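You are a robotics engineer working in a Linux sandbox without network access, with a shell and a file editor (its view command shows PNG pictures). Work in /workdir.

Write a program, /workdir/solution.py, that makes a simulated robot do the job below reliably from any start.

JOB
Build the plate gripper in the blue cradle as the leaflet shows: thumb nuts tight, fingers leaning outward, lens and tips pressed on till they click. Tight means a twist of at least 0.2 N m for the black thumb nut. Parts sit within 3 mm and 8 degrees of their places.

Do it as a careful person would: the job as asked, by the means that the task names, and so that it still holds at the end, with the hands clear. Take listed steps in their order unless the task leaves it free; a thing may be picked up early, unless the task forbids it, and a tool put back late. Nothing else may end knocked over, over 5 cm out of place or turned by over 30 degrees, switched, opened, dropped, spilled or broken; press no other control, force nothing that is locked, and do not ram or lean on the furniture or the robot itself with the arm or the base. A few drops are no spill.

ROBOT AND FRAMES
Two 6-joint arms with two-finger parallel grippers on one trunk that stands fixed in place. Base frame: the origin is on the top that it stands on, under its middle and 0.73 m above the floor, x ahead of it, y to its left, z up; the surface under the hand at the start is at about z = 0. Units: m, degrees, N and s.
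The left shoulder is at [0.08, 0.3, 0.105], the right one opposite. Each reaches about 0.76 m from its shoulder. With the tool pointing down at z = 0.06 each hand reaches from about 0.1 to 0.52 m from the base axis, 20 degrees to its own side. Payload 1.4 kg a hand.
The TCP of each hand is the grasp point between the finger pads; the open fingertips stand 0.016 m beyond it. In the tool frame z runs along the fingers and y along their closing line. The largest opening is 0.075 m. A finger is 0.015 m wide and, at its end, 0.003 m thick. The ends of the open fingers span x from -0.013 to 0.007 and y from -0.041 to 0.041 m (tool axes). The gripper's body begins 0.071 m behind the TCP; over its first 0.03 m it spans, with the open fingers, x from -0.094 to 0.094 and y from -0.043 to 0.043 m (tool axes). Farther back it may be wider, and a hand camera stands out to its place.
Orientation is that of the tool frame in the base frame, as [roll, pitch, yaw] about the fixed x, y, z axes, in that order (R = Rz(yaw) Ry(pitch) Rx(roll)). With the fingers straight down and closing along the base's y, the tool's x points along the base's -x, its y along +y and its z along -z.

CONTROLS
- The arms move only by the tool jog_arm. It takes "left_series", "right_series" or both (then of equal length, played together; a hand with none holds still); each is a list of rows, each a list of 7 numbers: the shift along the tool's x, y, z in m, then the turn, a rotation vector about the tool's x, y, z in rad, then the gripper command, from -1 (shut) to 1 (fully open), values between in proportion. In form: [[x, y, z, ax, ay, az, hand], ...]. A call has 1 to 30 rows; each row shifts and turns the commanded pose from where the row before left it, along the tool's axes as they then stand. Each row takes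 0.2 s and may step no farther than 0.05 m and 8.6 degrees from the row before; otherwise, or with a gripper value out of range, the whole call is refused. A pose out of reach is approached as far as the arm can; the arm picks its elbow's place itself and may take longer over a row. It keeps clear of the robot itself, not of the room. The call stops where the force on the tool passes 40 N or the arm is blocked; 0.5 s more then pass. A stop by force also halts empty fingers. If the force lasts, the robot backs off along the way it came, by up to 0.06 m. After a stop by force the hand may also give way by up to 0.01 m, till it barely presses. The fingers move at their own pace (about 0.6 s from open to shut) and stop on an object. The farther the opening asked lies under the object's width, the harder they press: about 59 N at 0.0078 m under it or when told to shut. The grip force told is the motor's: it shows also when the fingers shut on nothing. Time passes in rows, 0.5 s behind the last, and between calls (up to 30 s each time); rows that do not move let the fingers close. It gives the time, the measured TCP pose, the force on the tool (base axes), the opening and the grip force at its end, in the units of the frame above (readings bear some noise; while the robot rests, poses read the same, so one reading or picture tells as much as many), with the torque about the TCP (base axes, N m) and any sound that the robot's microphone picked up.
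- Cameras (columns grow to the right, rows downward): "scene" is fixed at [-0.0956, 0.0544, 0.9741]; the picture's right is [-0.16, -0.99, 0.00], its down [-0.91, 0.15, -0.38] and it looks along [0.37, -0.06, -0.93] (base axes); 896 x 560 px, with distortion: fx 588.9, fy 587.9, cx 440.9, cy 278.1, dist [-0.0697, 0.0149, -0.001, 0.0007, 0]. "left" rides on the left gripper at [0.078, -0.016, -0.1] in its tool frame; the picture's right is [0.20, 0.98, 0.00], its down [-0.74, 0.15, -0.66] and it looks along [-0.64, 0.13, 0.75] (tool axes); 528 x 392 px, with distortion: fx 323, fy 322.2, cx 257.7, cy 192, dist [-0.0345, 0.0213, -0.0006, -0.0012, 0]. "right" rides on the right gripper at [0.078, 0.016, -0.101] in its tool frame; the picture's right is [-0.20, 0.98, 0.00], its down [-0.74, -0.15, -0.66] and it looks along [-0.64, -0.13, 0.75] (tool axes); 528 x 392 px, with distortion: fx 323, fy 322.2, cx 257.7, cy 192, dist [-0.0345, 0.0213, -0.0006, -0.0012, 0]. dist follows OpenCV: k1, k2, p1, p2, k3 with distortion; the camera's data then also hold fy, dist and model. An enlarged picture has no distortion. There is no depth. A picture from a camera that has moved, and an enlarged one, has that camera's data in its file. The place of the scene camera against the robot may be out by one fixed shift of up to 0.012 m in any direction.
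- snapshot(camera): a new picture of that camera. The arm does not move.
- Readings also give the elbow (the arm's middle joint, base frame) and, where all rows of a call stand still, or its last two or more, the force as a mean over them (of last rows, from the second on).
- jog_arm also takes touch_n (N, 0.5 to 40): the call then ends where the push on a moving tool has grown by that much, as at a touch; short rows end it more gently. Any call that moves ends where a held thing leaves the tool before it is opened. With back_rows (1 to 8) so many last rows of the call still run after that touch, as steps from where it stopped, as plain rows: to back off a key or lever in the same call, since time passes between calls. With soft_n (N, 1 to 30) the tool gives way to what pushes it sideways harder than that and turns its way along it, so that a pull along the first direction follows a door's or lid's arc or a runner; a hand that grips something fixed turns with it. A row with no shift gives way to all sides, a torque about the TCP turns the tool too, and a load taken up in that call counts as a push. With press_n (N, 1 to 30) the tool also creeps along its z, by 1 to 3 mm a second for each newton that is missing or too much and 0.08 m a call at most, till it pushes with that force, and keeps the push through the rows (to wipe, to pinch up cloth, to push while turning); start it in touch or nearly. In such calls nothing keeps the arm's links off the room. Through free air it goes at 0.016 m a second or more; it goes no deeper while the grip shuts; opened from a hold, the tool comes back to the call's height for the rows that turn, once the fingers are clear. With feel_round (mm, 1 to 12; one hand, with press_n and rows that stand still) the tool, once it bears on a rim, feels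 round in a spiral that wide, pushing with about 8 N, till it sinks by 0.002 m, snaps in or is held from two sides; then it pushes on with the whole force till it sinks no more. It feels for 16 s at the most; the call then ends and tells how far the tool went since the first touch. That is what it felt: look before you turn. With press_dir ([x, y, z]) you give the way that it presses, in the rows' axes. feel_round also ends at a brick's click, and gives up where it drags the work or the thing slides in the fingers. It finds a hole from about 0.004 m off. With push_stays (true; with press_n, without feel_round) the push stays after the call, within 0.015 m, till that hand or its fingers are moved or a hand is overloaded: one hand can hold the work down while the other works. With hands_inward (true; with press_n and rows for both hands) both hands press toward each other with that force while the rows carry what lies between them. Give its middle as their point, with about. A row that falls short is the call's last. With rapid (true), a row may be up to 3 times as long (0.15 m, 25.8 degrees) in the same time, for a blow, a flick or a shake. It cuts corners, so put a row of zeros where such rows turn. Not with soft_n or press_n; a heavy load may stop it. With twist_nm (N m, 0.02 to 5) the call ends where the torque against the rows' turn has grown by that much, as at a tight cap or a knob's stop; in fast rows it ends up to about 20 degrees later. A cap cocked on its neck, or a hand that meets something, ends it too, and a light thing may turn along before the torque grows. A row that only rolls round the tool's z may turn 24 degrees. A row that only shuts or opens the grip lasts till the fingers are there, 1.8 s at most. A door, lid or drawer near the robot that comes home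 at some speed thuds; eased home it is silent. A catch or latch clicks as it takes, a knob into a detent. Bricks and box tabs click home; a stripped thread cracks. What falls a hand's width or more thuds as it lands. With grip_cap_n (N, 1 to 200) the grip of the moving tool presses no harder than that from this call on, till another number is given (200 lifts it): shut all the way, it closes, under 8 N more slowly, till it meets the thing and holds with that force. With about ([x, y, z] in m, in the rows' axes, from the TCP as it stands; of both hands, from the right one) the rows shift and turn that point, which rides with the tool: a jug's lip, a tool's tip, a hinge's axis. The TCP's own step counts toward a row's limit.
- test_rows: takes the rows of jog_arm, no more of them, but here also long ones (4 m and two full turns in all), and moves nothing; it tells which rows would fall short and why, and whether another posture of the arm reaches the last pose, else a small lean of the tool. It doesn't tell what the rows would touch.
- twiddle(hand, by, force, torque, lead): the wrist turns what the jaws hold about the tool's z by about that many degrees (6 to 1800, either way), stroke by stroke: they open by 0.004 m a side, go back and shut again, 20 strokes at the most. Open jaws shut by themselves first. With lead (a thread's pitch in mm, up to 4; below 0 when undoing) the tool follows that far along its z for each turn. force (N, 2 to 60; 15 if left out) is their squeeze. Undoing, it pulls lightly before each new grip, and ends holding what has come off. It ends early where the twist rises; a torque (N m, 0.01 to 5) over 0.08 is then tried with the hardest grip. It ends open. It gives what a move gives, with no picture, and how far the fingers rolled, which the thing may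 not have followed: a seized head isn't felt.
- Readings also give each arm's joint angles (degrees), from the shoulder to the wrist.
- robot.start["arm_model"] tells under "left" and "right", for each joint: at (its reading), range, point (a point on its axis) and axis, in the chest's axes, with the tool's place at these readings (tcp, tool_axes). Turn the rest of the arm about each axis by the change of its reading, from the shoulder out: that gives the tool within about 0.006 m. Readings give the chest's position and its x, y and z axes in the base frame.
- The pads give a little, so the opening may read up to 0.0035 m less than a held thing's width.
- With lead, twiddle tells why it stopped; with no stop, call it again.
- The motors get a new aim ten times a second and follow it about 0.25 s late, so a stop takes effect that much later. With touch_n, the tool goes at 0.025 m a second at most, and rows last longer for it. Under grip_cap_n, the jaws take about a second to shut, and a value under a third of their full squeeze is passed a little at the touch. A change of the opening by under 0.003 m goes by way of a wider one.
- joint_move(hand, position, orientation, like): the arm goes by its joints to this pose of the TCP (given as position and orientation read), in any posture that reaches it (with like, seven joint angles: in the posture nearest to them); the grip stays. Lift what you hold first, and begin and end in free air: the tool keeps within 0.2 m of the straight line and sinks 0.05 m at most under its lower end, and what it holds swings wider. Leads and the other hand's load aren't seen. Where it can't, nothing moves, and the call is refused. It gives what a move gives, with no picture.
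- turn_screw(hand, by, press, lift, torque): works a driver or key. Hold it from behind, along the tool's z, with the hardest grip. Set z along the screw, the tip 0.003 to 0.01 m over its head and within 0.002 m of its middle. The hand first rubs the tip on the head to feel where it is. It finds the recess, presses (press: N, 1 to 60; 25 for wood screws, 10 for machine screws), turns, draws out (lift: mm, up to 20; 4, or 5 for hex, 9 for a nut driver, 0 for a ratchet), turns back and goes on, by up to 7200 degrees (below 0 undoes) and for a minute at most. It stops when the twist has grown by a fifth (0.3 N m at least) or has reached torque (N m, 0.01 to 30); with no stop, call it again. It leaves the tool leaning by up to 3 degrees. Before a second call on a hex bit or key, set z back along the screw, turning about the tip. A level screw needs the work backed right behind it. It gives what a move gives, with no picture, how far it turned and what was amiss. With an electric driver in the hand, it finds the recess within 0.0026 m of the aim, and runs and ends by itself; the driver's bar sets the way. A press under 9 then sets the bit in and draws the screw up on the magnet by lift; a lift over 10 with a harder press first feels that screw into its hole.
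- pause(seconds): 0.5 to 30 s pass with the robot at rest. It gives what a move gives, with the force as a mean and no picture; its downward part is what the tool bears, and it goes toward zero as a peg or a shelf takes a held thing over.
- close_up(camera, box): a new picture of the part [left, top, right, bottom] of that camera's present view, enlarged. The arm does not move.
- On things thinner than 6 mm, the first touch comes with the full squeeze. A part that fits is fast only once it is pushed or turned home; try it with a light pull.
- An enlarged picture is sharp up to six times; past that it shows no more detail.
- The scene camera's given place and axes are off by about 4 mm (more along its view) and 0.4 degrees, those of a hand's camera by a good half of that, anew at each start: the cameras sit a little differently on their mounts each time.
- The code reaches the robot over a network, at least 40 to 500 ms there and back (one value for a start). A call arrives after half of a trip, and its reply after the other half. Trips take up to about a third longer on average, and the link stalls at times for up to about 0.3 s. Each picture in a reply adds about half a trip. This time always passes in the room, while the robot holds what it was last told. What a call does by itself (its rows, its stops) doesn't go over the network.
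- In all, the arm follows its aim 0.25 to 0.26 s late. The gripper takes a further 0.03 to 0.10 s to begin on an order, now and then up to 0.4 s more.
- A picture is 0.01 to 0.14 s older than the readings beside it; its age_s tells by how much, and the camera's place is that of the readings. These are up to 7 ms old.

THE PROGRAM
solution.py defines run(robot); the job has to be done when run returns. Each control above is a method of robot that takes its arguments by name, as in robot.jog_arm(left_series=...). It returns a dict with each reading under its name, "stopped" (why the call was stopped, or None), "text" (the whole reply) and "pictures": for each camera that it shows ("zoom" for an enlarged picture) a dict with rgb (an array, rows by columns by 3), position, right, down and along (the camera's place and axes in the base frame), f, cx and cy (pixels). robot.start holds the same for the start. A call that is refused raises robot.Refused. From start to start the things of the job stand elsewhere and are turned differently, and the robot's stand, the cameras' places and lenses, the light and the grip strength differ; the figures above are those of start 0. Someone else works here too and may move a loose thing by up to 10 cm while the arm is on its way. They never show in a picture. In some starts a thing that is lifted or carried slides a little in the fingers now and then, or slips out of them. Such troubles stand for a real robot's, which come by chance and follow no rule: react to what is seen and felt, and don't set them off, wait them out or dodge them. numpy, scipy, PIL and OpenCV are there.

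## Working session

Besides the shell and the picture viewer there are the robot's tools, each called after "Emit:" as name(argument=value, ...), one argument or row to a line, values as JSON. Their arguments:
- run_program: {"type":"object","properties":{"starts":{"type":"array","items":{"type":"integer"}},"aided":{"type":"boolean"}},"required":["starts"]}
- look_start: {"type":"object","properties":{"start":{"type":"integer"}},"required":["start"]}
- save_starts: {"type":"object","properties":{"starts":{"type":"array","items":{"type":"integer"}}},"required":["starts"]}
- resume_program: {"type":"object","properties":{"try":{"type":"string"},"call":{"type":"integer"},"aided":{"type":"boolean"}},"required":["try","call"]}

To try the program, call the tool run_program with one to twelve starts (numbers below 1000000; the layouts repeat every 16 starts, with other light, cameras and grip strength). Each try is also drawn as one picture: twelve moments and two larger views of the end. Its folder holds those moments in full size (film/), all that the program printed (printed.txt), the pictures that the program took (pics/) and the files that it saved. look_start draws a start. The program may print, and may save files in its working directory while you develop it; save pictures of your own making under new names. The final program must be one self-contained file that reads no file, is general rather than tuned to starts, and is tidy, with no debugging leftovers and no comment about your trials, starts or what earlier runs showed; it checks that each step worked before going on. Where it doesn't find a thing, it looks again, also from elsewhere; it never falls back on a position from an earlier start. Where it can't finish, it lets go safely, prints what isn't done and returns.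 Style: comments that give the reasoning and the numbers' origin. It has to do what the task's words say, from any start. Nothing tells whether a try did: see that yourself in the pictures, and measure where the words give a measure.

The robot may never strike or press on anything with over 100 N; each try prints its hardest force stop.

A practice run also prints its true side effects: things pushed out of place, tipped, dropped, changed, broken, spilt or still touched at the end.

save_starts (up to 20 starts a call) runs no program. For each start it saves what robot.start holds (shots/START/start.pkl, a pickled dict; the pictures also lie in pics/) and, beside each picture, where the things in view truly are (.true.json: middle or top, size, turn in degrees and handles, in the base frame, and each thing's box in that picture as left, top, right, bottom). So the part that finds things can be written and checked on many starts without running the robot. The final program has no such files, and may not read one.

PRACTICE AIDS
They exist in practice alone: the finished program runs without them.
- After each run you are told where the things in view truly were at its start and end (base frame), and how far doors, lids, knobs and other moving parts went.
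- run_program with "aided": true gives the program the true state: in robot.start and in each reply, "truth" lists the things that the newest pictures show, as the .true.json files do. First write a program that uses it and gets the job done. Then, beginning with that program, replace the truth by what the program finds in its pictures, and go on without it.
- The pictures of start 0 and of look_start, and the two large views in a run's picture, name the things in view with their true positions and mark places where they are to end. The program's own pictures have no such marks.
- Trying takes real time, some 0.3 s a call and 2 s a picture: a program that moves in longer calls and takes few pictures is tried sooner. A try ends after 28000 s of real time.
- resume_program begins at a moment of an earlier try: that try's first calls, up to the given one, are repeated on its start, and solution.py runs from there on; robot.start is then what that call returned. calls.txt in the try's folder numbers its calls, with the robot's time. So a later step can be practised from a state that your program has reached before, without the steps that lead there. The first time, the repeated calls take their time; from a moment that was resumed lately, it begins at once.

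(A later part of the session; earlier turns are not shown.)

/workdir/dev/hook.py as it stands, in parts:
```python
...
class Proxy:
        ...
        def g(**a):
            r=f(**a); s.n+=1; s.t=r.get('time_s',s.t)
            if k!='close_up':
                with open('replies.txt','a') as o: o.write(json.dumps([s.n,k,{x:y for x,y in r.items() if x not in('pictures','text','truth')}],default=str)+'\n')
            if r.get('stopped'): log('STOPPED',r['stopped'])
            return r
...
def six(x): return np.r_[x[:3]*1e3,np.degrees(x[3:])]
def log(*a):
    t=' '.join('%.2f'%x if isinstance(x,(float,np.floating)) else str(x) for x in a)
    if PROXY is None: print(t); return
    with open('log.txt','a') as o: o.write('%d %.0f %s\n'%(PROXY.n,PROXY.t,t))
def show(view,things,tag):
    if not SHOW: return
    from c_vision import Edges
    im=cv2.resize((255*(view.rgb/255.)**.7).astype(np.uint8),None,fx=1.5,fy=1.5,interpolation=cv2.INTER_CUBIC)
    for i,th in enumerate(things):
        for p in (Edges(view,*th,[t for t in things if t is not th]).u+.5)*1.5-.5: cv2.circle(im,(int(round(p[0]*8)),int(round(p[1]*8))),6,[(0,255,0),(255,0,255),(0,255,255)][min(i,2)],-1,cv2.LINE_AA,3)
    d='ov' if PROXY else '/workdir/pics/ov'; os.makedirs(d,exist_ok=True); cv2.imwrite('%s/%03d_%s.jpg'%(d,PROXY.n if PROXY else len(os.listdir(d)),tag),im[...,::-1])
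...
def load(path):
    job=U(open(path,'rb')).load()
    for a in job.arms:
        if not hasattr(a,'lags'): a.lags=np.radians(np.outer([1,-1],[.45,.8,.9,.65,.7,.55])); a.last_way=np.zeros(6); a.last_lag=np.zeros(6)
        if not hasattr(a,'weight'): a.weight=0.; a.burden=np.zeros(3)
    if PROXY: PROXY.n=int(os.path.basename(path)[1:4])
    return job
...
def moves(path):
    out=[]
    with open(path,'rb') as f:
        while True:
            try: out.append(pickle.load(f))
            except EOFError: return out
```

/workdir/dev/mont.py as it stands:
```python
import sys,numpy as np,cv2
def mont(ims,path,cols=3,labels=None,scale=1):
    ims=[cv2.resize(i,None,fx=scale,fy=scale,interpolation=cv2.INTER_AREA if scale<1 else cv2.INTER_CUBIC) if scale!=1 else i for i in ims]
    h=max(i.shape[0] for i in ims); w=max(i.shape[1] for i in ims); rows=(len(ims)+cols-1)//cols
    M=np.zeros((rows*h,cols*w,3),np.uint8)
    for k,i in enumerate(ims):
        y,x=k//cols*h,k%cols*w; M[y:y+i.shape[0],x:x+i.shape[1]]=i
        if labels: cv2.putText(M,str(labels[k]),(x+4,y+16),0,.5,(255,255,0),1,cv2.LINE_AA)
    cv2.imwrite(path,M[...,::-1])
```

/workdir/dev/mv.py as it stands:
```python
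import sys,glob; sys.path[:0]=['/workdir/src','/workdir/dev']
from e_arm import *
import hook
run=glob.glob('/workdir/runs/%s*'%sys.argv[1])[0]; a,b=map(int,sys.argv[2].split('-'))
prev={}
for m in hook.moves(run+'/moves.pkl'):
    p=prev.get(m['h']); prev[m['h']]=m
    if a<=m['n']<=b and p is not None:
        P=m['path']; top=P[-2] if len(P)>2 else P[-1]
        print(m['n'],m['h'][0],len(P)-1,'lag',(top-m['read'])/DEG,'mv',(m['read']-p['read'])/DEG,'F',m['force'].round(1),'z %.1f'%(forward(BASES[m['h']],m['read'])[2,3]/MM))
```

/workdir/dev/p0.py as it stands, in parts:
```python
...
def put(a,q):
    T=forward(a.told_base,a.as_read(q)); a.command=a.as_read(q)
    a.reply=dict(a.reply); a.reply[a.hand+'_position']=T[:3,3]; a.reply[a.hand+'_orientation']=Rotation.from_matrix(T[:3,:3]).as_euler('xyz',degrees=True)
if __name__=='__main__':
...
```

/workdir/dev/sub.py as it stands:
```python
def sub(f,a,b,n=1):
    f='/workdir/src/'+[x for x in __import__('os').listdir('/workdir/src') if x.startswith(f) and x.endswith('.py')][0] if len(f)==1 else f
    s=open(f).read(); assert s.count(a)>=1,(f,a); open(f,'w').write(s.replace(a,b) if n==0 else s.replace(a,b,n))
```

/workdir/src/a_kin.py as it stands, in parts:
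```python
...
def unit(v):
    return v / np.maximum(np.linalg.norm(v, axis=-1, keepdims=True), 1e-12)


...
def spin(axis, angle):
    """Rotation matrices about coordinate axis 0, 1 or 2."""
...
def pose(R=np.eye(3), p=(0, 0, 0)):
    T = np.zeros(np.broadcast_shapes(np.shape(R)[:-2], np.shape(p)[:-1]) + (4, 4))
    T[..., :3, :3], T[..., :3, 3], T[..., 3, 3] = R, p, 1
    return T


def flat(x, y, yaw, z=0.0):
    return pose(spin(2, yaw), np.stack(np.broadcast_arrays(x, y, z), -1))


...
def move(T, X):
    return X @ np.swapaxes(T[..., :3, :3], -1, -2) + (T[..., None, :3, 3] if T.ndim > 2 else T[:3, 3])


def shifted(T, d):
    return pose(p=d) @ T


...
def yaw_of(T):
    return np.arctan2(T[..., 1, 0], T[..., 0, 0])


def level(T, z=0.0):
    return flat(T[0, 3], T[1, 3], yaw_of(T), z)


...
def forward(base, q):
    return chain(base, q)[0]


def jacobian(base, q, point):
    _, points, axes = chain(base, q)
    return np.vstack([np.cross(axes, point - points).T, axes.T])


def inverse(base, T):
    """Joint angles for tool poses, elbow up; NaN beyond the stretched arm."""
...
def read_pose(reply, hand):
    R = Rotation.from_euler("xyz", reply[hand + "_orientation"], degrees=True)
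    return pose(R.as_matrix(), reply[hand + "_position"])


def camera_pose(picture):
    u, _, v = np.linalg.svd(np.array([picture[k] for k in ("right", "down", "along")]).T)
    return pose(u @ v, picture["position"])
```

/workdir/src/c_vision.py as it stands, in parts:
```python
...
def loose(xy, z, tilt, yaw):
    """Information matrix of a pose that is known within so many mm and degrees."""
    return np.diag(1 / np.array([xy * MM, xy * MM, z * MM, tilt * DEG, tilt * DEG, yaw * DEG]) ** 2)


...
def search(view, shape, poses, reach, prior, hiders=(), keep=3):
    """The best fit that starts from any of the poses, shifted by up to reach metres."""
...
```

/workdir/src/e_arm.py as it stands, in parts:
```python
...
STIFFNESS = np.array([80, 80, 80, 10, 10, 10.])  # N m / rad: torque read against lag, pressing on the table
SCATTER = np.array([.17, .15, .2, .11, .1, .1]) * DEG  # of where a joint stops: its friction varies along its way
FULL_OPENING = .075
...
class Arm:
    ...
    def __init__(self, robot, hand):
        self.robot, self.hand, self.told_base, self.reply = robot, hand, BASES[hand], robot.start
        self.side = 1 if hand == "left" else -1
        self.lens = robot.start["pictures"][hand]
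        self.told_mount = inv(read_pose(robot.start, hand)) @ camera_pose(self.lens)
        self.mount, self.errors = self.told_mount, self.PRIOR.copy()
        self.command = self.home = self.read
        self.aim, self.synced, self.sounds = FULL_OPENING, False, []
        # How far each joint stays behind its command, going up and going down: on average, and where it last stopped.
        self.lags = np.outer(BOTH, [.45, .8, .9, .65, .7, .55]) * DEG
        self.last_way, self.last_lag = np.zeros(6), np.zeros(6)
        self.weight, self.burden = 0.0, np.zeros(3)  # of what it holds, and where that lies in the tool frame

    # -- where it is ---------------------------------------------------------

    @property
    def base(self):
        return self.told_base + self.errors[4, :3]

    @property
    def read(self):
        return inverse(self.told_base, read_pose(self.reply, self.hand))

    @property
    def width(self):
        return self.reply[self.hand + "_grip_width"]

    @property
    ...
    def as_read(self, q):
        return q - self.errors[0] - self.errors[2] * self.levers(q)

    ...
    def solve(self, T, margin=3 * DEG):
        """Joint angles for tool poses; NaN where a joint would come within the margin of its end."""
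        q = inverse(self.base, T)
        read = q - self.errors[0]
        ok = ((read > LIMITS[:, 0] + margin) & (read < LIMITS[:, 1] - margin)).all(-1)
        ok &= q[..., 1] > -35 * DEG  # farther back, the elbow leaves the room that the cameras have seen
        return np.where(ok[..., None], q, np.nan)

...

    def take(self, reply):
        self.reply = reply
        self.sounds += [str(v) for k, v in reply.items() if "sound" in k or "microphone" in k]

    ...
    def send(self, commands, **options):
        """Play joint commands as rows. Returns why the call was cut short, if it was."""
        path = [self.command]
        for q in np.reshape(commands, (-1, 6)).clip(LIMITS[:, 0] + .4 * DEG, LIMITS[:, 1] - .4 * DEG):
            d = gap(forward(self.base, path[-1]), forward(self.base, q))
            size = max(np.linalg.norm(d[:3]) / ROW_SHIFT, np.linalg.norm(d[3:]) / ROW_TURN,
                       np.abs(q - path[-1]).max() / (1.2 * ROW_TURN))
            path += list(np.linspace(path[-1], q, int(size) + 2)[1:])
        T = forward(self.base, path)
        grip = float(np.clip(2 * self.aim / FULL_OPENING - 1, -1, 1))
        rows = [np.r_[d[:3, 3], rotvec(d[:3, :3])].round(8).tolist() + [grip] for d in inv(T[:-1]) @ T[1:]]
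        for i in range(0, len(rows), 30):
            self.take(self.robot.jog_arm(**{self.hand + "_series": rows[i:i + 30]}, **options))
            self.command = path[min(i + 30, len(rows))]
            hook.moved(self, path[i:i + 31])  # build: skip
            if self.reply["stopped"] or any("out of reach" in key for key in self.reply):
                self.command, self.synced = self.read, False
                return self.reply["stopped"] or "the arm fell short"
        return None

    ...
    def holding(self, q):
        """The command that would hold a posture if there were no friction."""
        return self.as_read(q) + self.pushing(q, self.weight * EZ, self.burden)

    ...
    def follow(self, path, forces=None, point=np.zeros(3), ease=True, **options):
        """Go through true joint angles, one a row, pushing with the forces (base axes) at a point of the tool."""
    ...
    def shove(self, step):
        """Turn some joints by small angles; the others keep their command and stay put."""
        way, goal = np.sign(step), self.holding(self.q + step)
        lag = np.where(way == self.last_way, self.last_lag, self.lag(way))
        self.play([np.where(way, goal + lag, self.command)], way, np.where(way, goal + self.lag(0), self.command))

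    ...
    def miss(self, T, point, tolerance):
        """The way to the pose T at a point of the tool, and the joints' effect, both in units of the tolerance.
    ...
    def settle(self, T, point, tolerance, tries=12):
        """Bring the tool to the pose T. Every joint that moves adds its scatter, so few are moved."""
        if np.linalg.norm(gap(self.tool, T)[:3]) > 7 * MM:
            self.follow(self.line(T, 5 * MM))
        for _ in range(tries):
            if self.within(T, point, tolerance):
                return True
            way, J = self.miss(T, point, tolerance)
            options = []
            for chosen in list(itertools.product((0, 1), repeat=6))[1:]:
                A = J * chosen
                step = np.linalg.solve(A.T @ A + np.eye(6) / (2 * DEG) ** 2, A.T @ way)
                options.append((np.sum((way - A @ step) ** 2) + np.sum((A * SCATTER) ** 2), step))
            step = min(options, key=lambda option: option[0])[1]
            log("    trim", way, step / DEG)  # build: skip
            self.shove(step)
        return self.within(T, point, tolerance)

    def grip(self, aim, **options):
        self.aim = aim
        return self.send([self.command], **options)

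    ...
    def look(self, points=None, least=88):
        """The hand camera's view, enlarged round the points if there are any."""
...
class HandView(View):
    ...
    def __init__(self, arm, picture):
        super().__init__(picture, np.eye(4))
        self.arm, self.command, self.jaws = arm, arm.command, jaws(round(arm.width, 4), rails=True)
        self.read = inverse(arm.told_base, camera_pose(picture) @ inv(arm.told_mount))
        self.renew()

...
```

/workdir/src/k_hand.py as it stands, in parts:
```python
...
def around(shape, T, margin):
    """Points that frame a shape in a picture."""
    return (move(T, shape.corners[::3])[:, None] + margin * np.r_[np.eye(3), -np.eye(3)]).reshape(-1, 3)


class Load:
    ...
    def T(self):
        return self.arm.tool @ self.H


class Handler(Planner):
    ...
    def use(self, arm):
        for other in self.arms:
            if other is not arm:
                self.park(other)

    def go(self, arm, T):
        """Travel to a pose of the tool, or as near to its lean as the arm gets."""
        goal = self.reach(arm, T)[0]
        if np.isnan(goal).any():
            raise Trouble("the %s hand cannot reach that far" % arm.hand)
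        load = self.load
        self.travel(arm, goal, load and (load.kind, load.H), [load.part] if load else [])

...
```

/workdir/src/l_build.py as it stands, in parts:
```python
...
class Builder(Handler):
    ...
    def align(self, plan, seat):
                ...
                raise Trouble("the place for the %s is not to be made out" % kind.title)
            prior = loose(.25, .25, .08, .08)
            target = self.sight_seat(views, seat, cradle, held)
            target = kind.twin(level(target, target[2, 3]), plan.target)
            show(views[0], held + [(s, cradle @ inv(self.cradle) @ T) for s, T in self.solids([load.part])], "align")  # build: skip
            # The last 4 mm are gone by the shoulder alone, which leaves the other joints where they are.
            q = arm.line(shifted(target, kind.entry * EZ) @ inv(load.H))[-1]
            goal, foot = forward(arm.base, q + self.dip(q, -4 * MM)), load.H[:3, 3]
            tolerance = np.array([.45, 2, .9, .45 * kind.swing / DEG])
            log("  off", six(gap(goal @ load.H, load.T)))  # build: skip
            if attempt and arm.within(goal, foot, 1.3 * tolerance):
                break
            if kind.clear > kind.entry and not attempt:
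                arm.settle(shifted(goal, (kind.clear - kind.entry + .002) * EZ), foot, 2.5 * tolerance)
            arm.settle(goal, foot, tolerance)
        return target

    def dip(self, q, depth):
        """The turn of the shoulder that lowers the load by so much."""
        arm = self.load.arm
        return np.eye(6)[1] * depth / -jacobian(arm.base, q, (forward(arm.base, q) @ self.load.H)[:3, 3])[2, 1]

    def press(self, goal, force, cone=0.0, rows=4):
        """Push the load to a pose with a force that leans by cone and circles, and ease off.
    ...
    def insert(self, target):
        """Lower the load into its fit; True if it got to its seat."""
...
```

View /workdir/pics/m0.png

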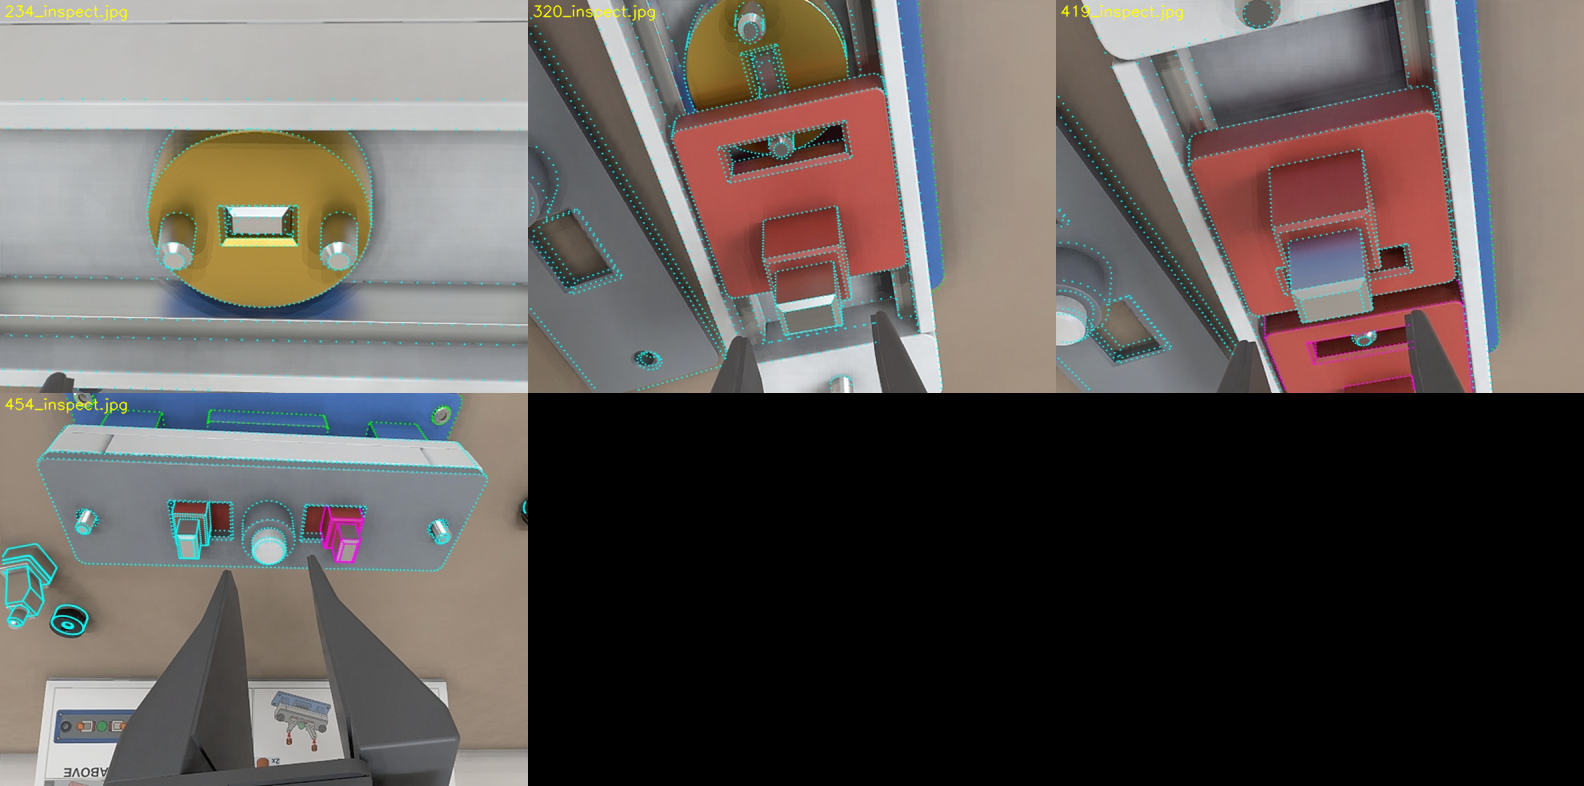

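```bash
cd /workdir; grep trim runs/019_start0/log.txt | awk '$1>=340 && $1<=365' | cut -c1-130; python dev/mv.py 019 341-366 | cut -c1-120
```

```text
340 663     trim [ 0.04  1.98 -2.38  0.94 -1.79 -0.11] [ 0.    0.95  0.    0.   -0.28 -0.72]
341 666     trim [ 0.26  0.87 -0.02  0.92 -1.68 -0.45] [ 0.    0.    0.    0.   -0.12 -0.44]
342 668     trim [-0.11 -0.31 -0.11  0.62 -1.69 -0.81] [0.   0.   0.   0.   0.   0.04]
343 669     trim [-0.24  0.1  -0.06  0.6  -1.69 -0.7 ] [0.   0.   0.   0.   0.   0.08]
344 671     trim [-1.69  2.59 -0.06  0.6  -1.68 -0.59] [ 0.    0.    0.    0.   -0.38  0.  ]
345 673     trim [ 1.12 -1.87 -0.11  0.43 -1.89 -0.78] [0.   0.   0.   0.   0.29 0.  ]
346 674     trim [-0.06 -0.02 -0.12  0.38 -1.91 -0.66] [ 0.    0.    0.    0.    0.   -0.04]
347 676     trim [-1.99  2.01 -0.14  0.33 -1.77 -0.89] [ 0.    0.    0.    0.   -0.29  0.42]
348 678     trim [ 0.41 -1.9  -0.21  0.04 -2.   -0.97] [0.   0.   0.   0.   0.29 0.32]
349 679     trim [-0.56  0.59 -0.18  0.34 -1.92 -0.69] [0.   0.   0.   0.   0.   0.21]
350 681     trim [ 0.58 -0.01 -0.15  0.41 -2.03 -0.53] [ 0.    0.    0.    0.    0.   -0.39]
351 682     trim [-0.85 -0.02 -0.08  0.38 -1.72 -1.07] [0.   0.   0.   0.   0.   0.45]
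353 684     trim [ 1.97 -4.73  0.09  0.55 -1.76 -0.46] [0.   0.   0.   0.   0.68 0.23]
354 686     trim [-1.49  0.98  0.09  1.08 -1.55 -0.3 ] [ 0.    0.    0.    0.   -0.17  0.31]
355 688     trim [-0.14  0.35  0.11  1.03 -1.8   0.17] [ 0.    0.    0.    0.    0.   -0.15]
356 690     trim [-0.63  1.17  0.11  1.03 -1.79  0.17] [ 0.    0.    0.    0.   -0.19 -0.27]
357 691     trim [-0.45 -0.72  0.01  0.73 -1.81 -0.05] [0.   0.   0.   0.   0.   0.05]
358 693     trim [ 0.64 -2.13  0.11  0.71 -1.77 -0.16] [0.   0.   0.   0.   0.28 0.  ]
359 694     trim [ 0.98 -2.53  0.07  0.82 -1.8  -0.18] [0.   0.   0.   0.   0.35 0.  ]
360 696     trim [-1.5   1.26  0.17  1.41 -1.42 -0.16] [ 0.    0.    0.    0.   -0.22  0.21]
361 698     trim [ 1.1  -2.3   0.05  0.99 -1.85  0.1 ] [ 0.    0.    0.    0.    0.31 -0.16]
362 699     trim [-0.68  0.24  0.12  1.34 -1.6   0.15] [0.   0.   0.   0.   0.   0.14]
363 701     trim [-0.42 -0.02  0.14  1.33 -1.68  0.09] [0.   0.   0.   0.   0.   0.02]
364 703     trim [-0.32  1.01  0.14  1.27 -1.84  0.49] [ 0.    0.    0.    0.   -0.18 -0.47]
341 r 4 lag [-0.08  1.    0.34 -0.44 -1.01 -1.14] mv [ 0.05  0.98 -0.01  0.02 -0.06 -0.46] F [ 1.  -0.6 -0.5] z 96.1
342 r 4 lag [-0.03  0.03  0.37 -0.47 -0.96 -1.01] mv [-0.06  0.   -0.03  0.03 -0.28 -0.57] F [ 0.7 -0.5 -0.3] z 96.2
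343 r 4 lag [-0.    0.05  0.33 -0.42  0.17  0.47] mv [-0.02 -0.02  0.04 -0.05  0.    0.08] F [ 0.3  1.  -0.4] z 96.1
344 r 4 lag [ 0.14  0.05  0.33 -0.44  0.18  0.59] mv [-0.14 -0.    0.    0.01 -0.   -0.04] F [-0.1 -0.1 -0.2] z 96.1
345 r 4 lag [-0.03 -0.    0.4  -0.51 -1.07 -0.07] mv [ 0.17  0.06 -0.07  0.08 -0.27  0.03] F [ 0.   0.  -0.8] z 96.2
346 r 4 lag [ 0.09 -0.01  0.4  -0.52  1.07 -0.05] mv [-0.12  0.01 -0.01  0.01 -0.   -0.02] F [-0.5  0.5 -1.4] z 96.2
347 r 4 lag [ 0.23 -0.    0.4  -0.54  0.31 -0.39] mv [-0.15 -0.01  0.    0.02 -0.05 -0.54] F [1.  0.6 0.1] z 96.2
348 r 4 lag [ 0.12 -0.01  0.42 -0.55 -0.83  0.78] mv [ 0.11  0.01 -0.01  0.01 -0.35  0.07] F [-0.5 -0.6  0.7] z 96.3
349 r 4 lag [ 0.14  0.    0.41 -0.53  0.73  0.9 ] mv [-0.02 -0.01  0.01 -0.02  0.32  0.31] F [-0.1  0.1  0.4] z 96.3
350 r 4 lag [ 0.08 -0.02  0.43 -0.57 -0.12  0.76] mv [ 0.06  0.02 -0.02  0.03  0.05  0.35] F [ 0.3 -0.8 -0.3] z 96.3
351 r 4 lag [ 0.09 -0.02  0.4  -0.53 -0.11 -0.35] mv [-0.01 -0.    0.03 -0.03 -0.01 -0.79] F [ 0.4 -1.  -0.2] z 96.1
352 r 4 lag [-0.06  0.09  0.28 -0.45 -0.08  0.45] mv [ 0.15 -0.1   0.12 -0.08 -0.03  0.55] F [ 0.7 -0.1  0.1] z 96.1
354 r 4 lag [ 0.07  0.01  0.4  -0.57  0.88  0.67] mv [-0.13  0.08 -0.12  0.11  0.53  0.01] F [0.9 0.7 0.2] z 96.2
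355 r 4 lag [ 0.06  0.    0.39 -0.54 -0.96  0.39] mv [ 0.01  0.    0.01 -0.03 -0.08  0.69] F [ 1.   0.6 -0.8] z 96.2
356 r 4 lag [ 0.1  -0.    0.39 -0.55 -0.14 -0.74] mv [-0.04  0.   -0.    0.01 -0.   -0.05] F [ 0.1  0.4 -0.9] z 96.2
357 r 4 lag [ 0.12  0.04  0.37 -0.51 -0.99 -0.79] mv [-0.01 -0.04  0.02 -0.04 -0.27 -0.32] F [ 0.4  0.2 -0.2] z 96.3
358 r 4 lag [ 0.03  0.06  0.31 -0.47  0.05  0.58] mv [ 0.09 -0.02  0.06 -0.04 -0.   -0.01] F [-0.1 -0.4 -1.7] z 96.1
359 r 4 lag [-0.02  0.02  0.37 -0.53  0.97 -0.08] mv [ 0.05  0.04 -0.06  0.06  0.09  0.05] F [-0.7  0.3 -0.6] z 96.2
360 r 4 lag [-0.04 -0.01  0.4  -0.53  0.83 -0.05] mv [ 0.02  0.03 -0.02 -0.    0.58 -0.03] F [ 1.   0.8 -0.9] z 96.1
361 r 4 lag [-0.07 -0.01  0.42 -0.53 -0.68  0.42] mv [ 0.03 -0.   -0.02  0.   -0.39  0.48] F [ 0.4 -0.3 -0.8] z 96.3
362 r 4 lag [-0.06 -0.01  0.42 -0.49  0.72 -0.86] mv [-0.01  0.01  0.01 -0.04  0.36  0.03] F [-0.1 -0.3  0.4] z 96.2
363 r 4 lag [-0.06 -0.09  0.49 -0.58 -0.04  0.69] mv [-0.    0.07 -0.07  0.09 -0.05 -0.02] F [-0.1  0.3 -0.2] z 96.2
364 r 4 lag [ 0.01 -0.06  0.45 -0.55 -0.01  0.39] mv [-0.07 -0.02  0.03 -0.03 -0.04  0.42] F [ 0.3 -0.7 -0.1] z 96.2
365 r 4 lag [-0.09 -0.02  0.41 -0.55 -0.83 -0.71] mv [ 0.11 -0.05  0.05  0.   -0.18 -0.4 ] F [-0.9 -0.4  0.2] z 96.2
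```

```bash
cd /workdir; python - <<'E'
import json
for l in open('runs/019_start0/replies.txt'):
    n,k,r=json.loads(l)
    if 341<=n<=360: print(n,r['right_position'],r['right_orientation'],r['right_joint angles'],'|',r['left_position'],r['left_orientation'])
E
```

```text
341 [0.2964, -0.1664, 0.0961] [173.8, 14.0, -91.9] [28.0, 3.4, 0.0, 106.6, 68.5, 74.7, -60.6] | [0.1985, 0.3957, 0.1684] [-179.8, 4.3, -145.3]
342 [0.2966, -0.1659, 0.0962] [173.8, 14.3, -91.4] [28.0, 3.4, 0.0, 106.5, 68.5, 74.5, -61.1] | [0.1985, 0.3957, 0.1684] [-179.8, 4.3, -145.3]
343 [0.2966, -0.166, 0.0961] [173.8, 14.3, -91.5] [28.0, 3.4, 0.0, 106.6, 68.5, 74.5, -61.1] | [0.1985, 0.3957, 0.1684] [-179.8, 4.3, -145.3]
344 [0.2969, -0.1666, 0.0961] [173.8, 14.3, -91.6] [27.8, 3.4, 0.0, 106.6, 68.5, 74.5, -61.1] | [0.1985, 0.3957, 0.1684] [-179.8, 4.2, -145.3]
345 [0.2961, -0.1652, 0.0962] [173.6, 14.5, -91.5] [28.0, 3.4, 0.0, 106.6, 68.5, 74.2, -61.1] | [0.1985, 0.3958, 0.1684] [-179.8, 4.2, -145.3]
346 [0.2964, -0.1657, 0.0962] [173.6, 14.5, -91.6] [27.9, 3.4, 0.0, 106.6, 68.5, 74.3, -61.1] | [0.1985, 0.3958, 0.1684] [-179.8, 4.2, -145.3]
347 [0.297, -0.1662, 0.0962] [173.7, 14.6, -91.2] [27.8, 3.4, 0.0, 106.6, 68.5, 74.3, -61.6] | [0.1986, 0.3958, 0.1684] [-179.8, 4.2, -145.3]
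348 [0.2962, -0.1648, 0.0963] [173.5, 14.9, -91.2] [27.9, 3.4, 0.0, 106.5, 68.5, 73.8, -61.5] | [0.1986, 0.3958, 0.1684] [-179.8, 4.2, -145.3]
349 [0.2965, -0.1657, 0.0963] [173.6, 14.6, -91.5] [27.9, 3.4, 0.0, 106.6, 68.5, 74.2, -61.2] | [0.1986, 0.3958, 0.1683] [-179.8, 4.2, -145.3]
350 [0.2961, -0.1656, 0.0963] [173.5, 14.5, -91.8] [27.9, 3.4, 0.0, 106.6, 68.5, 74.2, -60.9] | [0.1986, 0.3958, 0.1683] [-179.8, 4.2, -145.3]
351 [0.2967, -0.1656, 0.0961] [173.7, 14.6, -91.0] [27.9, 3.4, 0.0, 106.6, 68.5, 74.2, -61.7] | [0.1986, 0.3958, 0.1683] [-179.8, 4.2, -145.3]
352 [0.2957, -0.165, 0.0961] [173.6, 14.6, -91.4] [28.0, 3.4, 0.0, 106.6, 68.5, 74.2, -61.2] | [0.1986, 0.3958, 0.1683] [-179.8, 4.2, -145.3]
354 [0.2968, -0.1669, 0.0962] [173.8, 14.1, -91.5] [27.9, 3.4, 0.0, 106.6, 68.5, 74.7, -61.1] | [0.1986, 0.3958, 0.1683] [-179.8, 4.2, -145.3]
355 [0.2962, -0.1666, 0.0962] [173.6, 14.1, -92.2] [28.0, 3.4, 0.0, 106.6, 68.5, 74.6, -60.4] | [0.1986, 0.3958, 0.1683] [-179.8, 4.2, -145.3]
356 [0.2963, -0.1668, 0.0962] [173.6, 14.1, -92.2] [27.9, 3.4, 0.0, 106.6, 68.5, 74.6, -60.5] | [0.1986, 0.3958, 0.1683] [-179.8, 4.2, -145.3]
357 [0.2963, -0.1661, 0.0963] [173.6, 14.4, -91.9] [27.9, 3.4, 0.0, 106.6, 68.5, 74.4, -60.8] | [0.1986, 0.3958, 0.1683] [-179.8, 4.2, -145.3]
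358 [0.296, -0.1658, 0.0961] [173.6, 14.4, -91.8] [28.0, 3.4, 0.0, 106.6, 68.5, 74.4, -60.8] | [0.1986, 0.3958, 0.1683] [-179.8, 4.2, -145.3]
359 [0.296, -0.1658, 0.0962] [173.6, 14.3, -91.8] [28.0, 3.4, 0.0, 106.6, 68.5, 74.4, -60.8] | [0.1986, 0.3958, 0.1683] [-179.8, 4.2, -145.3]
360 [0.2969, -0.1672, 0.0961] [173.9, 13.8, -91.7] [28.0, 3.4, 0.0, 106.6, 68.4, 75.1, -60.8] | [0.1986, 0.3958, 0.1683] [-179.8, 4.2, -145.3]
```

```bash
cd /workdir; ls runs/019_start0/ runs/019_start0/pics | head -40 | tr '\n' ' '; cat dev/dbg.py; grep -e assembly -e below runs/019_start0/log.txt | awk '$1>=249 && $1<=540' | cut -c1-100
```

```text
runs/019_start0/: calls.txt film film.png log.txt moves.pkl ov pics printed.txt replies.txt s225_aligned.pkl s234_disc.pkl s313_aligned.pkl s320_slider.pkl s404_aligned.pkl s412_aligned.pkl s419_slider.pkl s443_aligned.pkl s454_cover.pkl s538_aligned.pkl solution.py  runs/019_start0/pics: 233_zoom.json 233_zoom.png 236_zoom.json 236_zoom.png 237_zoom.json 237_zoom.png 248_zoom.json 248_zoom.png 251_zoom.json 251_zoom.png 252_zoom.json 252_zoom.png 265_zoom.json 265_zoom.png 274_zoom.json 274_zoom.png 275_zoom.json import sys; sys.path.insert(0,'/workdir/src'); sys.path.insert(0,'/workdir/dev')
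from c_vision import *
import pickle,json,time
from mont import mont
np.set_printoptions(precision=2,suppress=True,linewidth=200)
def bright(rgb,g=.7): return (255*(rgb/255.)**g).astype(np.uint8)
def draw(view,shape,T,im=None,hiders=(),col=(0,255,0),k=2):
    im=cv2.resize(bright(view.rgb),None,fx=k,fy=k,interpolation=cv2.INTER_CUBIC) if im is None else im
    for p in ((Edges(view,shape,T,hiders).u+.5)*k-.5): cv2.circle(im,(int(round(p[0]*8)),int(round(p[1]*8))),6,col,-1,cv2.LINE_AA,3)
    return im
def undist(p):
    K=np.array([[p['f'],0,p['cx']],[0,p.get('fy',p['f']),p['cy']],[0,0,1]]); K2=K.copy(); K2[1,1]=p['f']
    return dict(p,rgb=cv2.undistort(p['rgb'],K,np.array(p['dist'],float),None,K2))
def six(x): return np.r_[x[:3]/MM,x[3:]/DEG]
249 510   assembly [-0.76  1.89 -0.11  0.07  0.14 -0.2 ] 0.58
249 510   below [ 0.19 -0.05  0.07  0.16  0.35  0.25] 0.71
262 531   assembly [ 0.22  1.21 -0.5   0.17  0.21 -0.38] 0.55
262 531   below [ 0.45 -0.15  0.16  0.37  0.17  0.28] 0.65
275 551   assembly [-0.46  1.89 -0.23  0.15  0.14 -0.4 ] 0.56
275 551   below [ 0.4  -0.16  0.07  0.33  0.35  0.41] 0.60
288 572   assembly [-0.08  1.52 -0.48  0.21  0.16 -0.46] 0.56
288 572   below [ 0.39 -0.18  0.12  0.2   0.18  0.36] 0.63
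301 592   assembly [-0.84  2.12 -0.32  0.19  0.11 -0.37] 0.58
301 592   below [ 0.46 -0.13  0.18  0.13 -0.15  0.43] 0.63
320 626   inspect assembly [-0.04  0.89  0.24 -0.15  0.01 -0.12] 0.56
340 663   assembly [-0.52  0.98  0.41  0.05  0.13  0.19] 0.67
340 663   below [ 0.01  0.08 -0.08  0.04  0.11  0.01] 0.69
353 684   assembly [-0.39  0.59  0.35  0.13  0.14  0.19] 0.65
353 684   below [-0.04 -0.1  -0.01 -0.01  0.18  0.01] 0.67
366 704   assembly [-0.45  0.86  0.68  0.11  0.14  0.18] 0.65
366 704   below [-0.    0.11 -0.01  0.08  0.09 -0.  ] 0.65
379 725   assembly [0.65 0.27 0.09 0.12 0.22 0.06] 0.56
379 725   below [ 0.04 -0.58  0.02  0.1   0.03 -0.03] 0.65
392 745   assembly [0.3  0.25 0.46 0.13 0.15 0.05] 0.64
392 745   below [ 0.02 -0.1  -0.02 -0.05 -0.04  0.03] 0.63
410 776   assembly [ 0.74 -0.47  0.63  0.17  0.18 -0.09] 0.63
410 776   below [-0.02  0.04 -0.04  0.02  0.17  0.02] 0.71
412 779   assembly [ 0.95 -0.53  0.46  0.16  0.15 -0.1 ] 0.62
412 779   below [ 0.   -0.04 -0.06 -0.06  0.07 -0.01] 0.63
419 792   inspect assembly [ 1.02 -1.92  0.08 -0.38  0.15 -0.17] 0.64
434 828   assembly [ 0.49 -0.75 -0.65 -0.07  0.25 -0.02] 0.53
434 828   below [-0.13  0.55  0.21  0.39  0.02  0.2 ] 0.67
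443 844   assembly [ 0.54 -0.56 -0.4  -0.13  0.3  -0.03] 0.58
443 844   below [-0.26  0.52  0.07  0.29  0.62  0.19] 0.66
454 869   inspect assembly [ 0.43 -0.63 -1.43 -0.11  1.06 -0.23] 0.58
474 913   assembly [-0.29 -0.53 -1.24 -0.01  1.33 -0.12] 0.48
474 913   below [-0.21  0.32  0.04  0.56  0.57  0.19] 0.82
487 935   assembly [ 0.33 -0.09 -1.48 -0.07  1.4  -0.12] 0.43
487 935   below [0.03 0.32 0.01 0.62 0.16 0.29] 0.75
500 956   assembly [-0.17 -0.42 -1.3  -0.01  1.34 -0.05] 0.45
500 956   below [-0.1   0.28  0.01  0.56  0.42  0.26] 0.84
513 977   assembly [-0.54 -0.68 -1.32  0.01  1.32 -0.05] 0.44
513 977   below [-0.09  0.24  0.01  0.62  0.14  0.24] 0.76
526 997   assembly [ 0.18 -0.27 -1.34 -0.05  1.42 -0.07] 0.44
526 997   below [0.03 0.24 0.01 0.61 0.15 0.33] 0.78
```

```bash
cd /workdir; cat > dev/d5.py <<'E'
import sys,re; sys.path[:0]=['/workdir/src','/workdir/dev']
from e_arm import *
import hook
M=hook.moves('/workdir/runs/019_start0/moves.pkl')
for l in open('/workdir/runs/019_start0/log.txt'):
    w=l.split()
    if len(w)>2 and w[2]=='assembly':
        n=int(w[0]); v=np.array(re.search(r'\[(.*)\]',l).group(1).split(),float); m=[m for m in M if m['n']<=n][-1]
        a=m['q'][0]; t=np.array([-np.sin(a),np.cos(a)]); r=np.linalg.norm(forward(BASES[m['h']],m['read'])[:2,3]-BASES[m['h']][:2])
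        print(n,m['h'][0],'seen tang %5.2f (%.2f deg) rad %5.2f | j1 model %.2f read %.2f cmd %.2f | j5 %.2f'%(v[:2]@t,v[:2]@t*MM/r/DEG,v[:2]@[t[1],-t[0]],a/DEG,m['read'][0]/DEG,m['path'][-1][0]/DEG,m['q'][4]/DEG))
E
python dev/d5.py
```

```text
212 l seen tang  0.15 (0.02 deg) rad -0.50 | j1 model -60.85 read -60.92 cmd -60.79 | j5 -11.59
225 l seen tang  0.47 (0.06 deg) rad -0.30 | j1 model -60.79 read -60.87 cmd -60.79 | j5 -12.16
249 r seen tang  1.91 (0.35 deg) rad  0.71 | j1 model 42.39 read 42.12 cmd 42.08 | j5 -5.33
262 r seen tang  0.75 (0.14 deg) rad  0.97 | j1 model 42.11 read 41.96 cmd 42.08 | j5 -6.05
275 r seen tang  1.71 (0.32 deg) rad  0.93 | j1 model 42.38 read 42.11 cmd 42.08 | j5 -5.31
288 r seen tang  1.18 (0.22 deg) rad  0.97 | j1 model 42.36 read 42.10 cmd 42.08 | j5 -5.59
301 r seen tang  2.13 (0.39 deg) rad  0.82 | j1 model 42.61 read 42.25 cmd 42.08 | j5 -5.19
340 r seen tang  1.11 (0.23 deg) rad  0.01 | j1 model 28.27 read 28.02 cmd 27.99 | j5 -14.51
353 r seen tang  0.70 (0.15 deg) rad -0.06 | j1 model 28.32 read 28.05 cmd 27.99 | j5 -15.20
366 r seen tang  0.97 (0.21 deg) rad  0.01 | j1 model 28.38 read 28.08 cmd 27.99 | j5 -14.66
379 r seen tang -0.07 (-0.01 deg) rad  0.70 | j1 model 27.98 read 27.86 cmd 27.99 | j5 -15.11
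392 r seen tang  0.08 (0.02 deg) rad  0.38 | j1 model 28.02 read 27.88 cmd 27.99 | j5 -14.34
410 r seen tang -0.76 (-0.16 deg) rad  0.44 | j1 model 27.49 read 27.43 cmd 27.68 | j5 -14.86
412 r seen tang -0.91 (-0.19 deg) rad  0.60 | j1 model 27.46 read 27.41 cmd 27.68 | j5 -15.44
434 r seen tang -0.90 (-0.17 deg) rad -0.01 | j1 model 33.50 read 33.43 cmd 33.71 | j5 2.41
443 r seen tang -0.76 (-0.15 deg) rad  0.14 | j1 model 33.48 read 33.35 cmd 33.49 | j5 1.76
474 l seen tang -0.54 (-0.08 deg) rad  0.27 | j1 model -55.34 read -55.37 cmd -55.05 | j5 0.62
487 l seen tang  0.22 (0.03 deg) rad  0.26 | j1 model -55.14 read -55.21 cmd -55.05 | j5 -0.34
500 l seen tang -0.38 (-0.05 deg) rad  0.25 | j1 model -55.18 read -55.24 cmd -55.05 | j5 0.14
513 l seen tang -0.83 (-0.12 deg) rad  0.25 | j1 model -55.29 read -55.33 cmd -55.05 | j5 0.07
526 l seen tang -0.01 (-0.00 deg) rad  0.32 | j1 model -55.09 read -55.17 cmd -55.05 | j5 0.12
```

```bash
cd /workdir; cat > solution.py <<'E'
import sys; sys.path[:0]=['/workdir/src','/workdir/dev']
from l_build import *
import hook,time,traceback
def run(robot):
    r=hook.Proxy(robot); job=hook.load('/workdir/runs/012_start0/s063_survey.pkl')
    arm=job.arms[1]; job.use(arm); arm.aim=0.
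    c=move(job.cradle,CRADLE.centre); d=c-arm.base; az=np.arctan2(d[1],d[0])
    job.go(arm,pose(spin(2,az)@DOWN,c+[-.035*np.cos(az),-.035*np.sin(az),.09]))
    for a in job.arms: a.errors[1]=0
    E=np.eye(6); T=job.cradle; out=[]
    def see(tag):
        nonlocal T
        v=arm.look(move(job.cradle,CRADLE.corners)); T,s,_=fit([v],CRADLE,T,loose(3,3,1,1))
        J=jacobian(arm.base,arm.q,T[:3,3]); g=gap(job.cradle,T); t=unit(J[:3,0])
        out.append((tag,arm.read,arm.command,g))
        print(tag,'tang %.2f'%(g[:3]@t/MM),'rot',g[3:]/DEG,'read',arm.read[[0,4,5]]/DEG,'cmd-read',(arm.command-arm.read)[[0,4,5]]/DEG)
    see('start')
    for j in (0,4,5):
        for s in (1,-1,1,-1):
            arm.shove(E[j]*s*2*DEG); see('j%d%+d'%(j+1,s))
    for k in range(5):
        arm.send([arm.command]*3); see('still')
    for k in range(6):
        arm.shove(E[3]*(-1)**k*.5*DEG); see('j4')
E
```

```text
(no output)
```

Emit:
resume_program(
  try="012_start0",
  call=63,
)

```text
start 0: the program ran to its end; ended at 201 s after 48 calls; force stops 0; side effects: none; picture: runs/020_start0/film.png
truly, at the start (base frame, m): drive motor middle [0.193, 0.126, 0.025], turned -164.0 degrees; gripper housing middle [0.323, 0.263, 0.02], turned -22.0 degrees; crank disc middle [0.406, 0.086, 0.008], turned 112.0 degrees; gripper cover middle [0.38, -0.088, 0.014], turned -82.0 degrees; jaw slider middle [0.472, -0.058, 0.017], turned -112.0 degrees; gripper finger middle [0.384, -0.281, 0.032], turned 104.0 degrees; jaw slider middle [0.386, -0.221, 0.017], turned -98.0 degrees; gripper finger middle [0.219, -0.21, 0.032], turned 161.0 degrees; lamp lens middle [0.18, -0.316, 0.009], turned 111.0 degrees; black thumb nut middle [0.322, 0.062, 0.008],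 turned -141.0 degrees; finger tip middle [0.359, -0.383, 0.009], turned -60.0 degrees; black thumb nut middle [0.441, -0.275, 0.008], turned 70.0 degrees; finger tip middle [0.505, -0.144, 0.009], turned -67.0 degrees; leaflet middle [0.634, -0.12, 0.133], turned -90.0 degrees
truly, at the end (base frame, m): drive motor middle [0.193, 0.126, 0.025], turned -164.0 degrees; gripper housing middle [0.323, 0.263, 0.02], turned -22.0 degrees; crank disc middle [0.406, 0.086, 0.008], turned 112.0 degrees; gripper cover middle [0.38, -0.088, 0.014], turned -82.0 degrees; jaw slider middle [0.472, -0.058, 0.017], turned -112.0 degrees; gripper finger middle [0.384, -0.281, 0.032], turned 104.0 degrees; jaw slider middle [0.386, -0.221, 0.017], turned -98.0 degrees; gripper finger middle [0.219, -0.21, 0.032], turned 161.0 degrees; lamp lens middle [0.18, -0.316, 0.009], turned 111.0 degrees; black thumb nut middle [0.322, 0.062, 0.008], turned -141.0 degrees; black thumb nut middle [0.441, -0.275, 0.008], turned 70.0 degrees; finger tip middle [0.505, -0.144, 0.009], turned -67.0 degrees; leaflet middle [0.634, -0.12, 0.133], turned -90.0 degrees
start tang 0.60 rot [-0.2   0.07  0.03] read [34.79 -0.8  -0.01] cmd-read [-0.13  0.12  0.28]
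j1+1 tang 0.88 rot [-0.13  0.06  0.07] read [36.55 -0.9   0.05] cmd-read [0.21 0.23 0.21]
j1-1 tang -0.63 rot [-0.19  0.02 -0.26] read [34.89 -0.82  0.19] cmd-read [-0.36  0.14  0.08]
j1+1 tang 0.38 rot [-0.18  0.06  0.07] read [36.93 -0.81  0.13] cmd-read [-0.09  0.14  0.14]
j1-1 tang 0.50 rot [-0.19  0.04  0.01] read [34.82 -0.82  0.22] cmd-read [0.05 0.14 0.05]
j5+1 tang 0.38 rot [-0.27  0.06  0.04] read [34.99  0.88  0.19] cmd-read [-0.12  0.3   0.08]
j5-1 tang 0.90 rot [-0.12  0.07  0.03] read [34.97 -1.13  0.27] cmd-read [-0.1   0.05 -0.  ]
j5+1 tang 0.32 rot [-0.2  -0.04  0.01] read [34.87  0.68  0.17] cmd-read [-0.    0.23  0.09]
j5-1 tang 0.48 rot [-0.11  0.04 -0.01] read [34.9  -1.02  0.2 ] cmd-read [-0.03 -0.23  0.06]
j6+1 tang 0.95 rot [-0.13  0.08  0.04] read [34.97 -1.01  2.16] cmd-read [-0.1  -0.24  0.08]
j6-1 tang 0.60 rot [-0.08  0.12 -0.03] read [34.86 -1.03  0.35] cmd-read [ 0.02 -0.22 -0.16]
j6+1 tang 0.61 rot [-0.1   0.11 -0.03] read [34.9  -1.02  2.29] cmd-read [-0.03 -0.23  0.08]
j6-1 tang 0.44 rot [-0.09  0.1  -0.03] read [34.89 -1.03  0.29] cmd-read [-0.02 -0.22  0.02]
still tang 0.51 rot [-0.08  0.1  -0.03] read [34.89 -1.03  0.29] cmd-read [-0.02 -0.22  0.02]
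still tang 0.45 rot [-0.08  0.07 -0.04] read [34.89 -1.03  0.29] cmd-read [-0.02 -0.22  0.02]
still tang 0.43 rot [-0.08  0.1  -0.03] read [34.89 -1.03  0.29] cmd-read [-0.02 -0.22  0.02]
still tang 0.42 rot [-0.08  0.1  -0.03] read [34.91 -1.03  0.31] cmd-read [-0.04 -0.22  0.01]
still tang 0.42 rot [-0.08  0.1  -0.03] read [34.91 -1.03  0.31] cmd-read [-0.04 -0.22  0.01]
j4 tang 0.80 rot [-0.1   0.15 -0.02] read [34.93 -1.03  0.32] cmd-read [-0.06 -0.22 -0.01]
j4 tang 0.86 rot [-0.12  0.02  0.06] read [35.01 -1.03  0.31] cmd-read [-0.14 -0.22  0.  ]
j4 tang 0.98 rot [-0.13  0.16  0.02] read [34.98 -1.03  0.28] cmd-read [-0.11 -0.22  0.03]
j4 tang 0.62 rot [-0.05  0.06 -0.05] read [34.93 -1.03  0.33] cmd-read [-0.06 -0.22 -0.01]
j4 tang 0.28 rot [-0.13  0.17 -0.07] read [34.85 -1.03  0.25] cmd-read [ 0.02 -0.22  0.06]
j4 tang -0.08 rot [-0.12  0.11 -0.16] read [34.8  -1.03  0.3 ] cmd-read [ 0.07 -0.22  0.02]
```

```bash
cd /workdir; python - <<'E'
import sys; sys.path.insert(0,'dev')
from sub import sub
sub('e','''        self.command = self.home = self.read
''','''        self.command = self.home = self.read = inverse(self.told_base, read_pose(robot.start, hand))
''')
sub('e','''    @property
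    def read(self):
        return inverse(self.told_base, read_pose(self.reply, self.hand))

''','')
sub('e','''    def take(self, reply):
        self.reply = reply
''','''    def take(self, reply, swung=True):
        """Note a reply. Unless it was swung, the first joint's motor only wanders in its play, and the arm stays."""
        before, self.reply, self.read = self.read, reply, inverse(self.told_base, read_pose(reply, self.hand))
        if not swung and abs(self.read[0] - before[0]) < .3 * DEG:
            self.read[0] = before[0]
''')
sub('e','''            self.take(self.robot.jog_arm(**{self.hand + "_series": rows[i:i + 30]}, **options))
''','''            reply = self.robot.jog_arm(**{self.hand + "_series": rows[i:i + 30]}, **options)
            self.take(reply, np.ptp(path, axis=0)[0] > .05 * DEG or abs(self.width - reply[self.hand + "_grip_width"]) > MM)
''')
sub('e','''        self.read = inverse(arm.told_base, camera_pose(picture) @ inv(arm.told_mount))
''','''        self.read = np.r_[arm.read[0], inverse(arm.told_base, camera_pose(picture) @ inv(arm.told_mount))[1:]]
''')
sub('e','[.17, .15, .2, .11, .1, .1]) * DEG  # of where','[.22, .15, .2, .12, .12, .12]) * DEG  # of where')
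sub('e','''            way, J = self.miss(T, point, tolerance)
            options = []
''','''            way, J = self.miss(T, point, tolerance)
            if max(abs(way[2]), np.hypot(*way[3:5]), abs(way[5])) > 1:  # these first; the wrist trims the rest later
                way[:2], J[:2] = way[:2] / 3, J[:2] / 3
            options = []
''')
sub('e','for chosen in list(itertools.product((0, 1), repeat=6))[1:]:','for chosen in itertools.product((0, 1), repeat=6):')
sub('e','''            self.shove(step)
''','''            if not step.any():
                break
            self.shove(step)
''')
sub('l','[.45, 2, .9, .45 * kind.swing / DEG]','[.5, 2, min(1.5, 1.2 * kind.swing / DEG), .45 * kind.swing / DEG]')
sub('/workdir/dev/hook.py',"    if PROXY: PROXY.n=","        if 'read' not in a.__dict__:\n            from a_kin import inverse,read_pose; a.read=inverse(a.told_base,read_pose(a.reply,a.hand))\n    if PROXY: PROXY.n=")
sub('/workdir/dev/p0.py',"    a.reply=dict(a.reply)","    a.read=a.as_read(q); a.reply=dict(a.reply)")
E
cat > solution.py <<'E'
import sys; sys.path[:0]=['/workdir/src','/workdir/dev']
from l_build import *
import hook,time,traceback
def run(robot):
    r=hook.Proxy(robot); job=hook.load('/workdir/runs/019_start0/s538_aligned.pkl')
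    load=job.load; arm=load.arm; kind=load.kind
    target=level(shifted(load.T,-(kind.entry+.004)*EZ),load.T[2,3]-kind.entry-.004)
    def st(tag): print(tag,'off',six(gap(target,load.T))[:5].round(1),'lag',((arm.command-arm.read)/DEG)[3:].round(1),'F',arm.force,'T',arm.reply[arm.hand+'_ft_torque'],'w',arm.width,arm.sounds); arm.sounds=[]
    arm.shove(job.dip(arm.q,.006)); st('dip')
    job.press(shifted(target,(kind.entry-.002)*EZ),5,.45,24); st('coned')
    show(arm.look(around(kind.shape,load.T,.01)),[],'on')
    N=level(load.T,load.T[2,3]); G=inv(N)@arm.tool; G=inv(load.H)
    A=np.arange(180,-181,-6)*DEG; Q=arm.solve(N@flat(0,0,A)@G,12*DEG); ok=~np.isnan(Q).any(1); print('range',A[ok][[0,-1]]/DEG,Q[ok][[0,-1]]/DEG)
    mid=A[ok][np.abs(Q[ok][:,5]).argmin()]; hi,lo=mid+90*DEG,mid-90*DEG; a=0.
    arm.send([arm.command],grip_cap_n=20)
    foot=load.H[:3,3]
    try:
      for k in range(9):
        while a>lo+.1:
            b=max(lo,a-91*DEG); N=flat(*N[:2,3],yaw_of(N),load.T[2,3]-.0003); A=np.linspace(a,b,int((a-b)/DEG/6.5)+2)[1:]
            arm.follow(list(arm.solve(N@flat(0,0,A)@G,DEG)),np.tile([0,0,-3.],(len(A),1)),foot,ease=False); a=b; st('turn%d %.0f'%(k,a/DEG))
        arm.aim=.042; arm.send([arm.holding(arm.q)+arm.lag(0)]*2)
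        A=np.linspace(a,hi,26)[1:]; arm.follow(list(arm.solve(N@flat(0,0,A)@G,DEG))); a=hi
        arm.settle(N@flat(0,0,a)@G,foot,(1.2,1.2,1.5,10),4)
        if k%2==0:
            v=arm.look(around(kind.shape,N,.006)); T,s,_=fit([v],kind.shape,N,loose(2,2,1,1),(8,5,3,2,1.3,.9)); show(v,[(kind.shape,T)],'nut'); print('seen',six(gap(target,T))[:5].round(1),round(s,2))
        arm.grip(0.); 
    except Trouble as t: print(t)
    print([k for k in arm.reply if k not in('pictures',)])
    arm.grip(.042)
E
```

```text
(no output)
```

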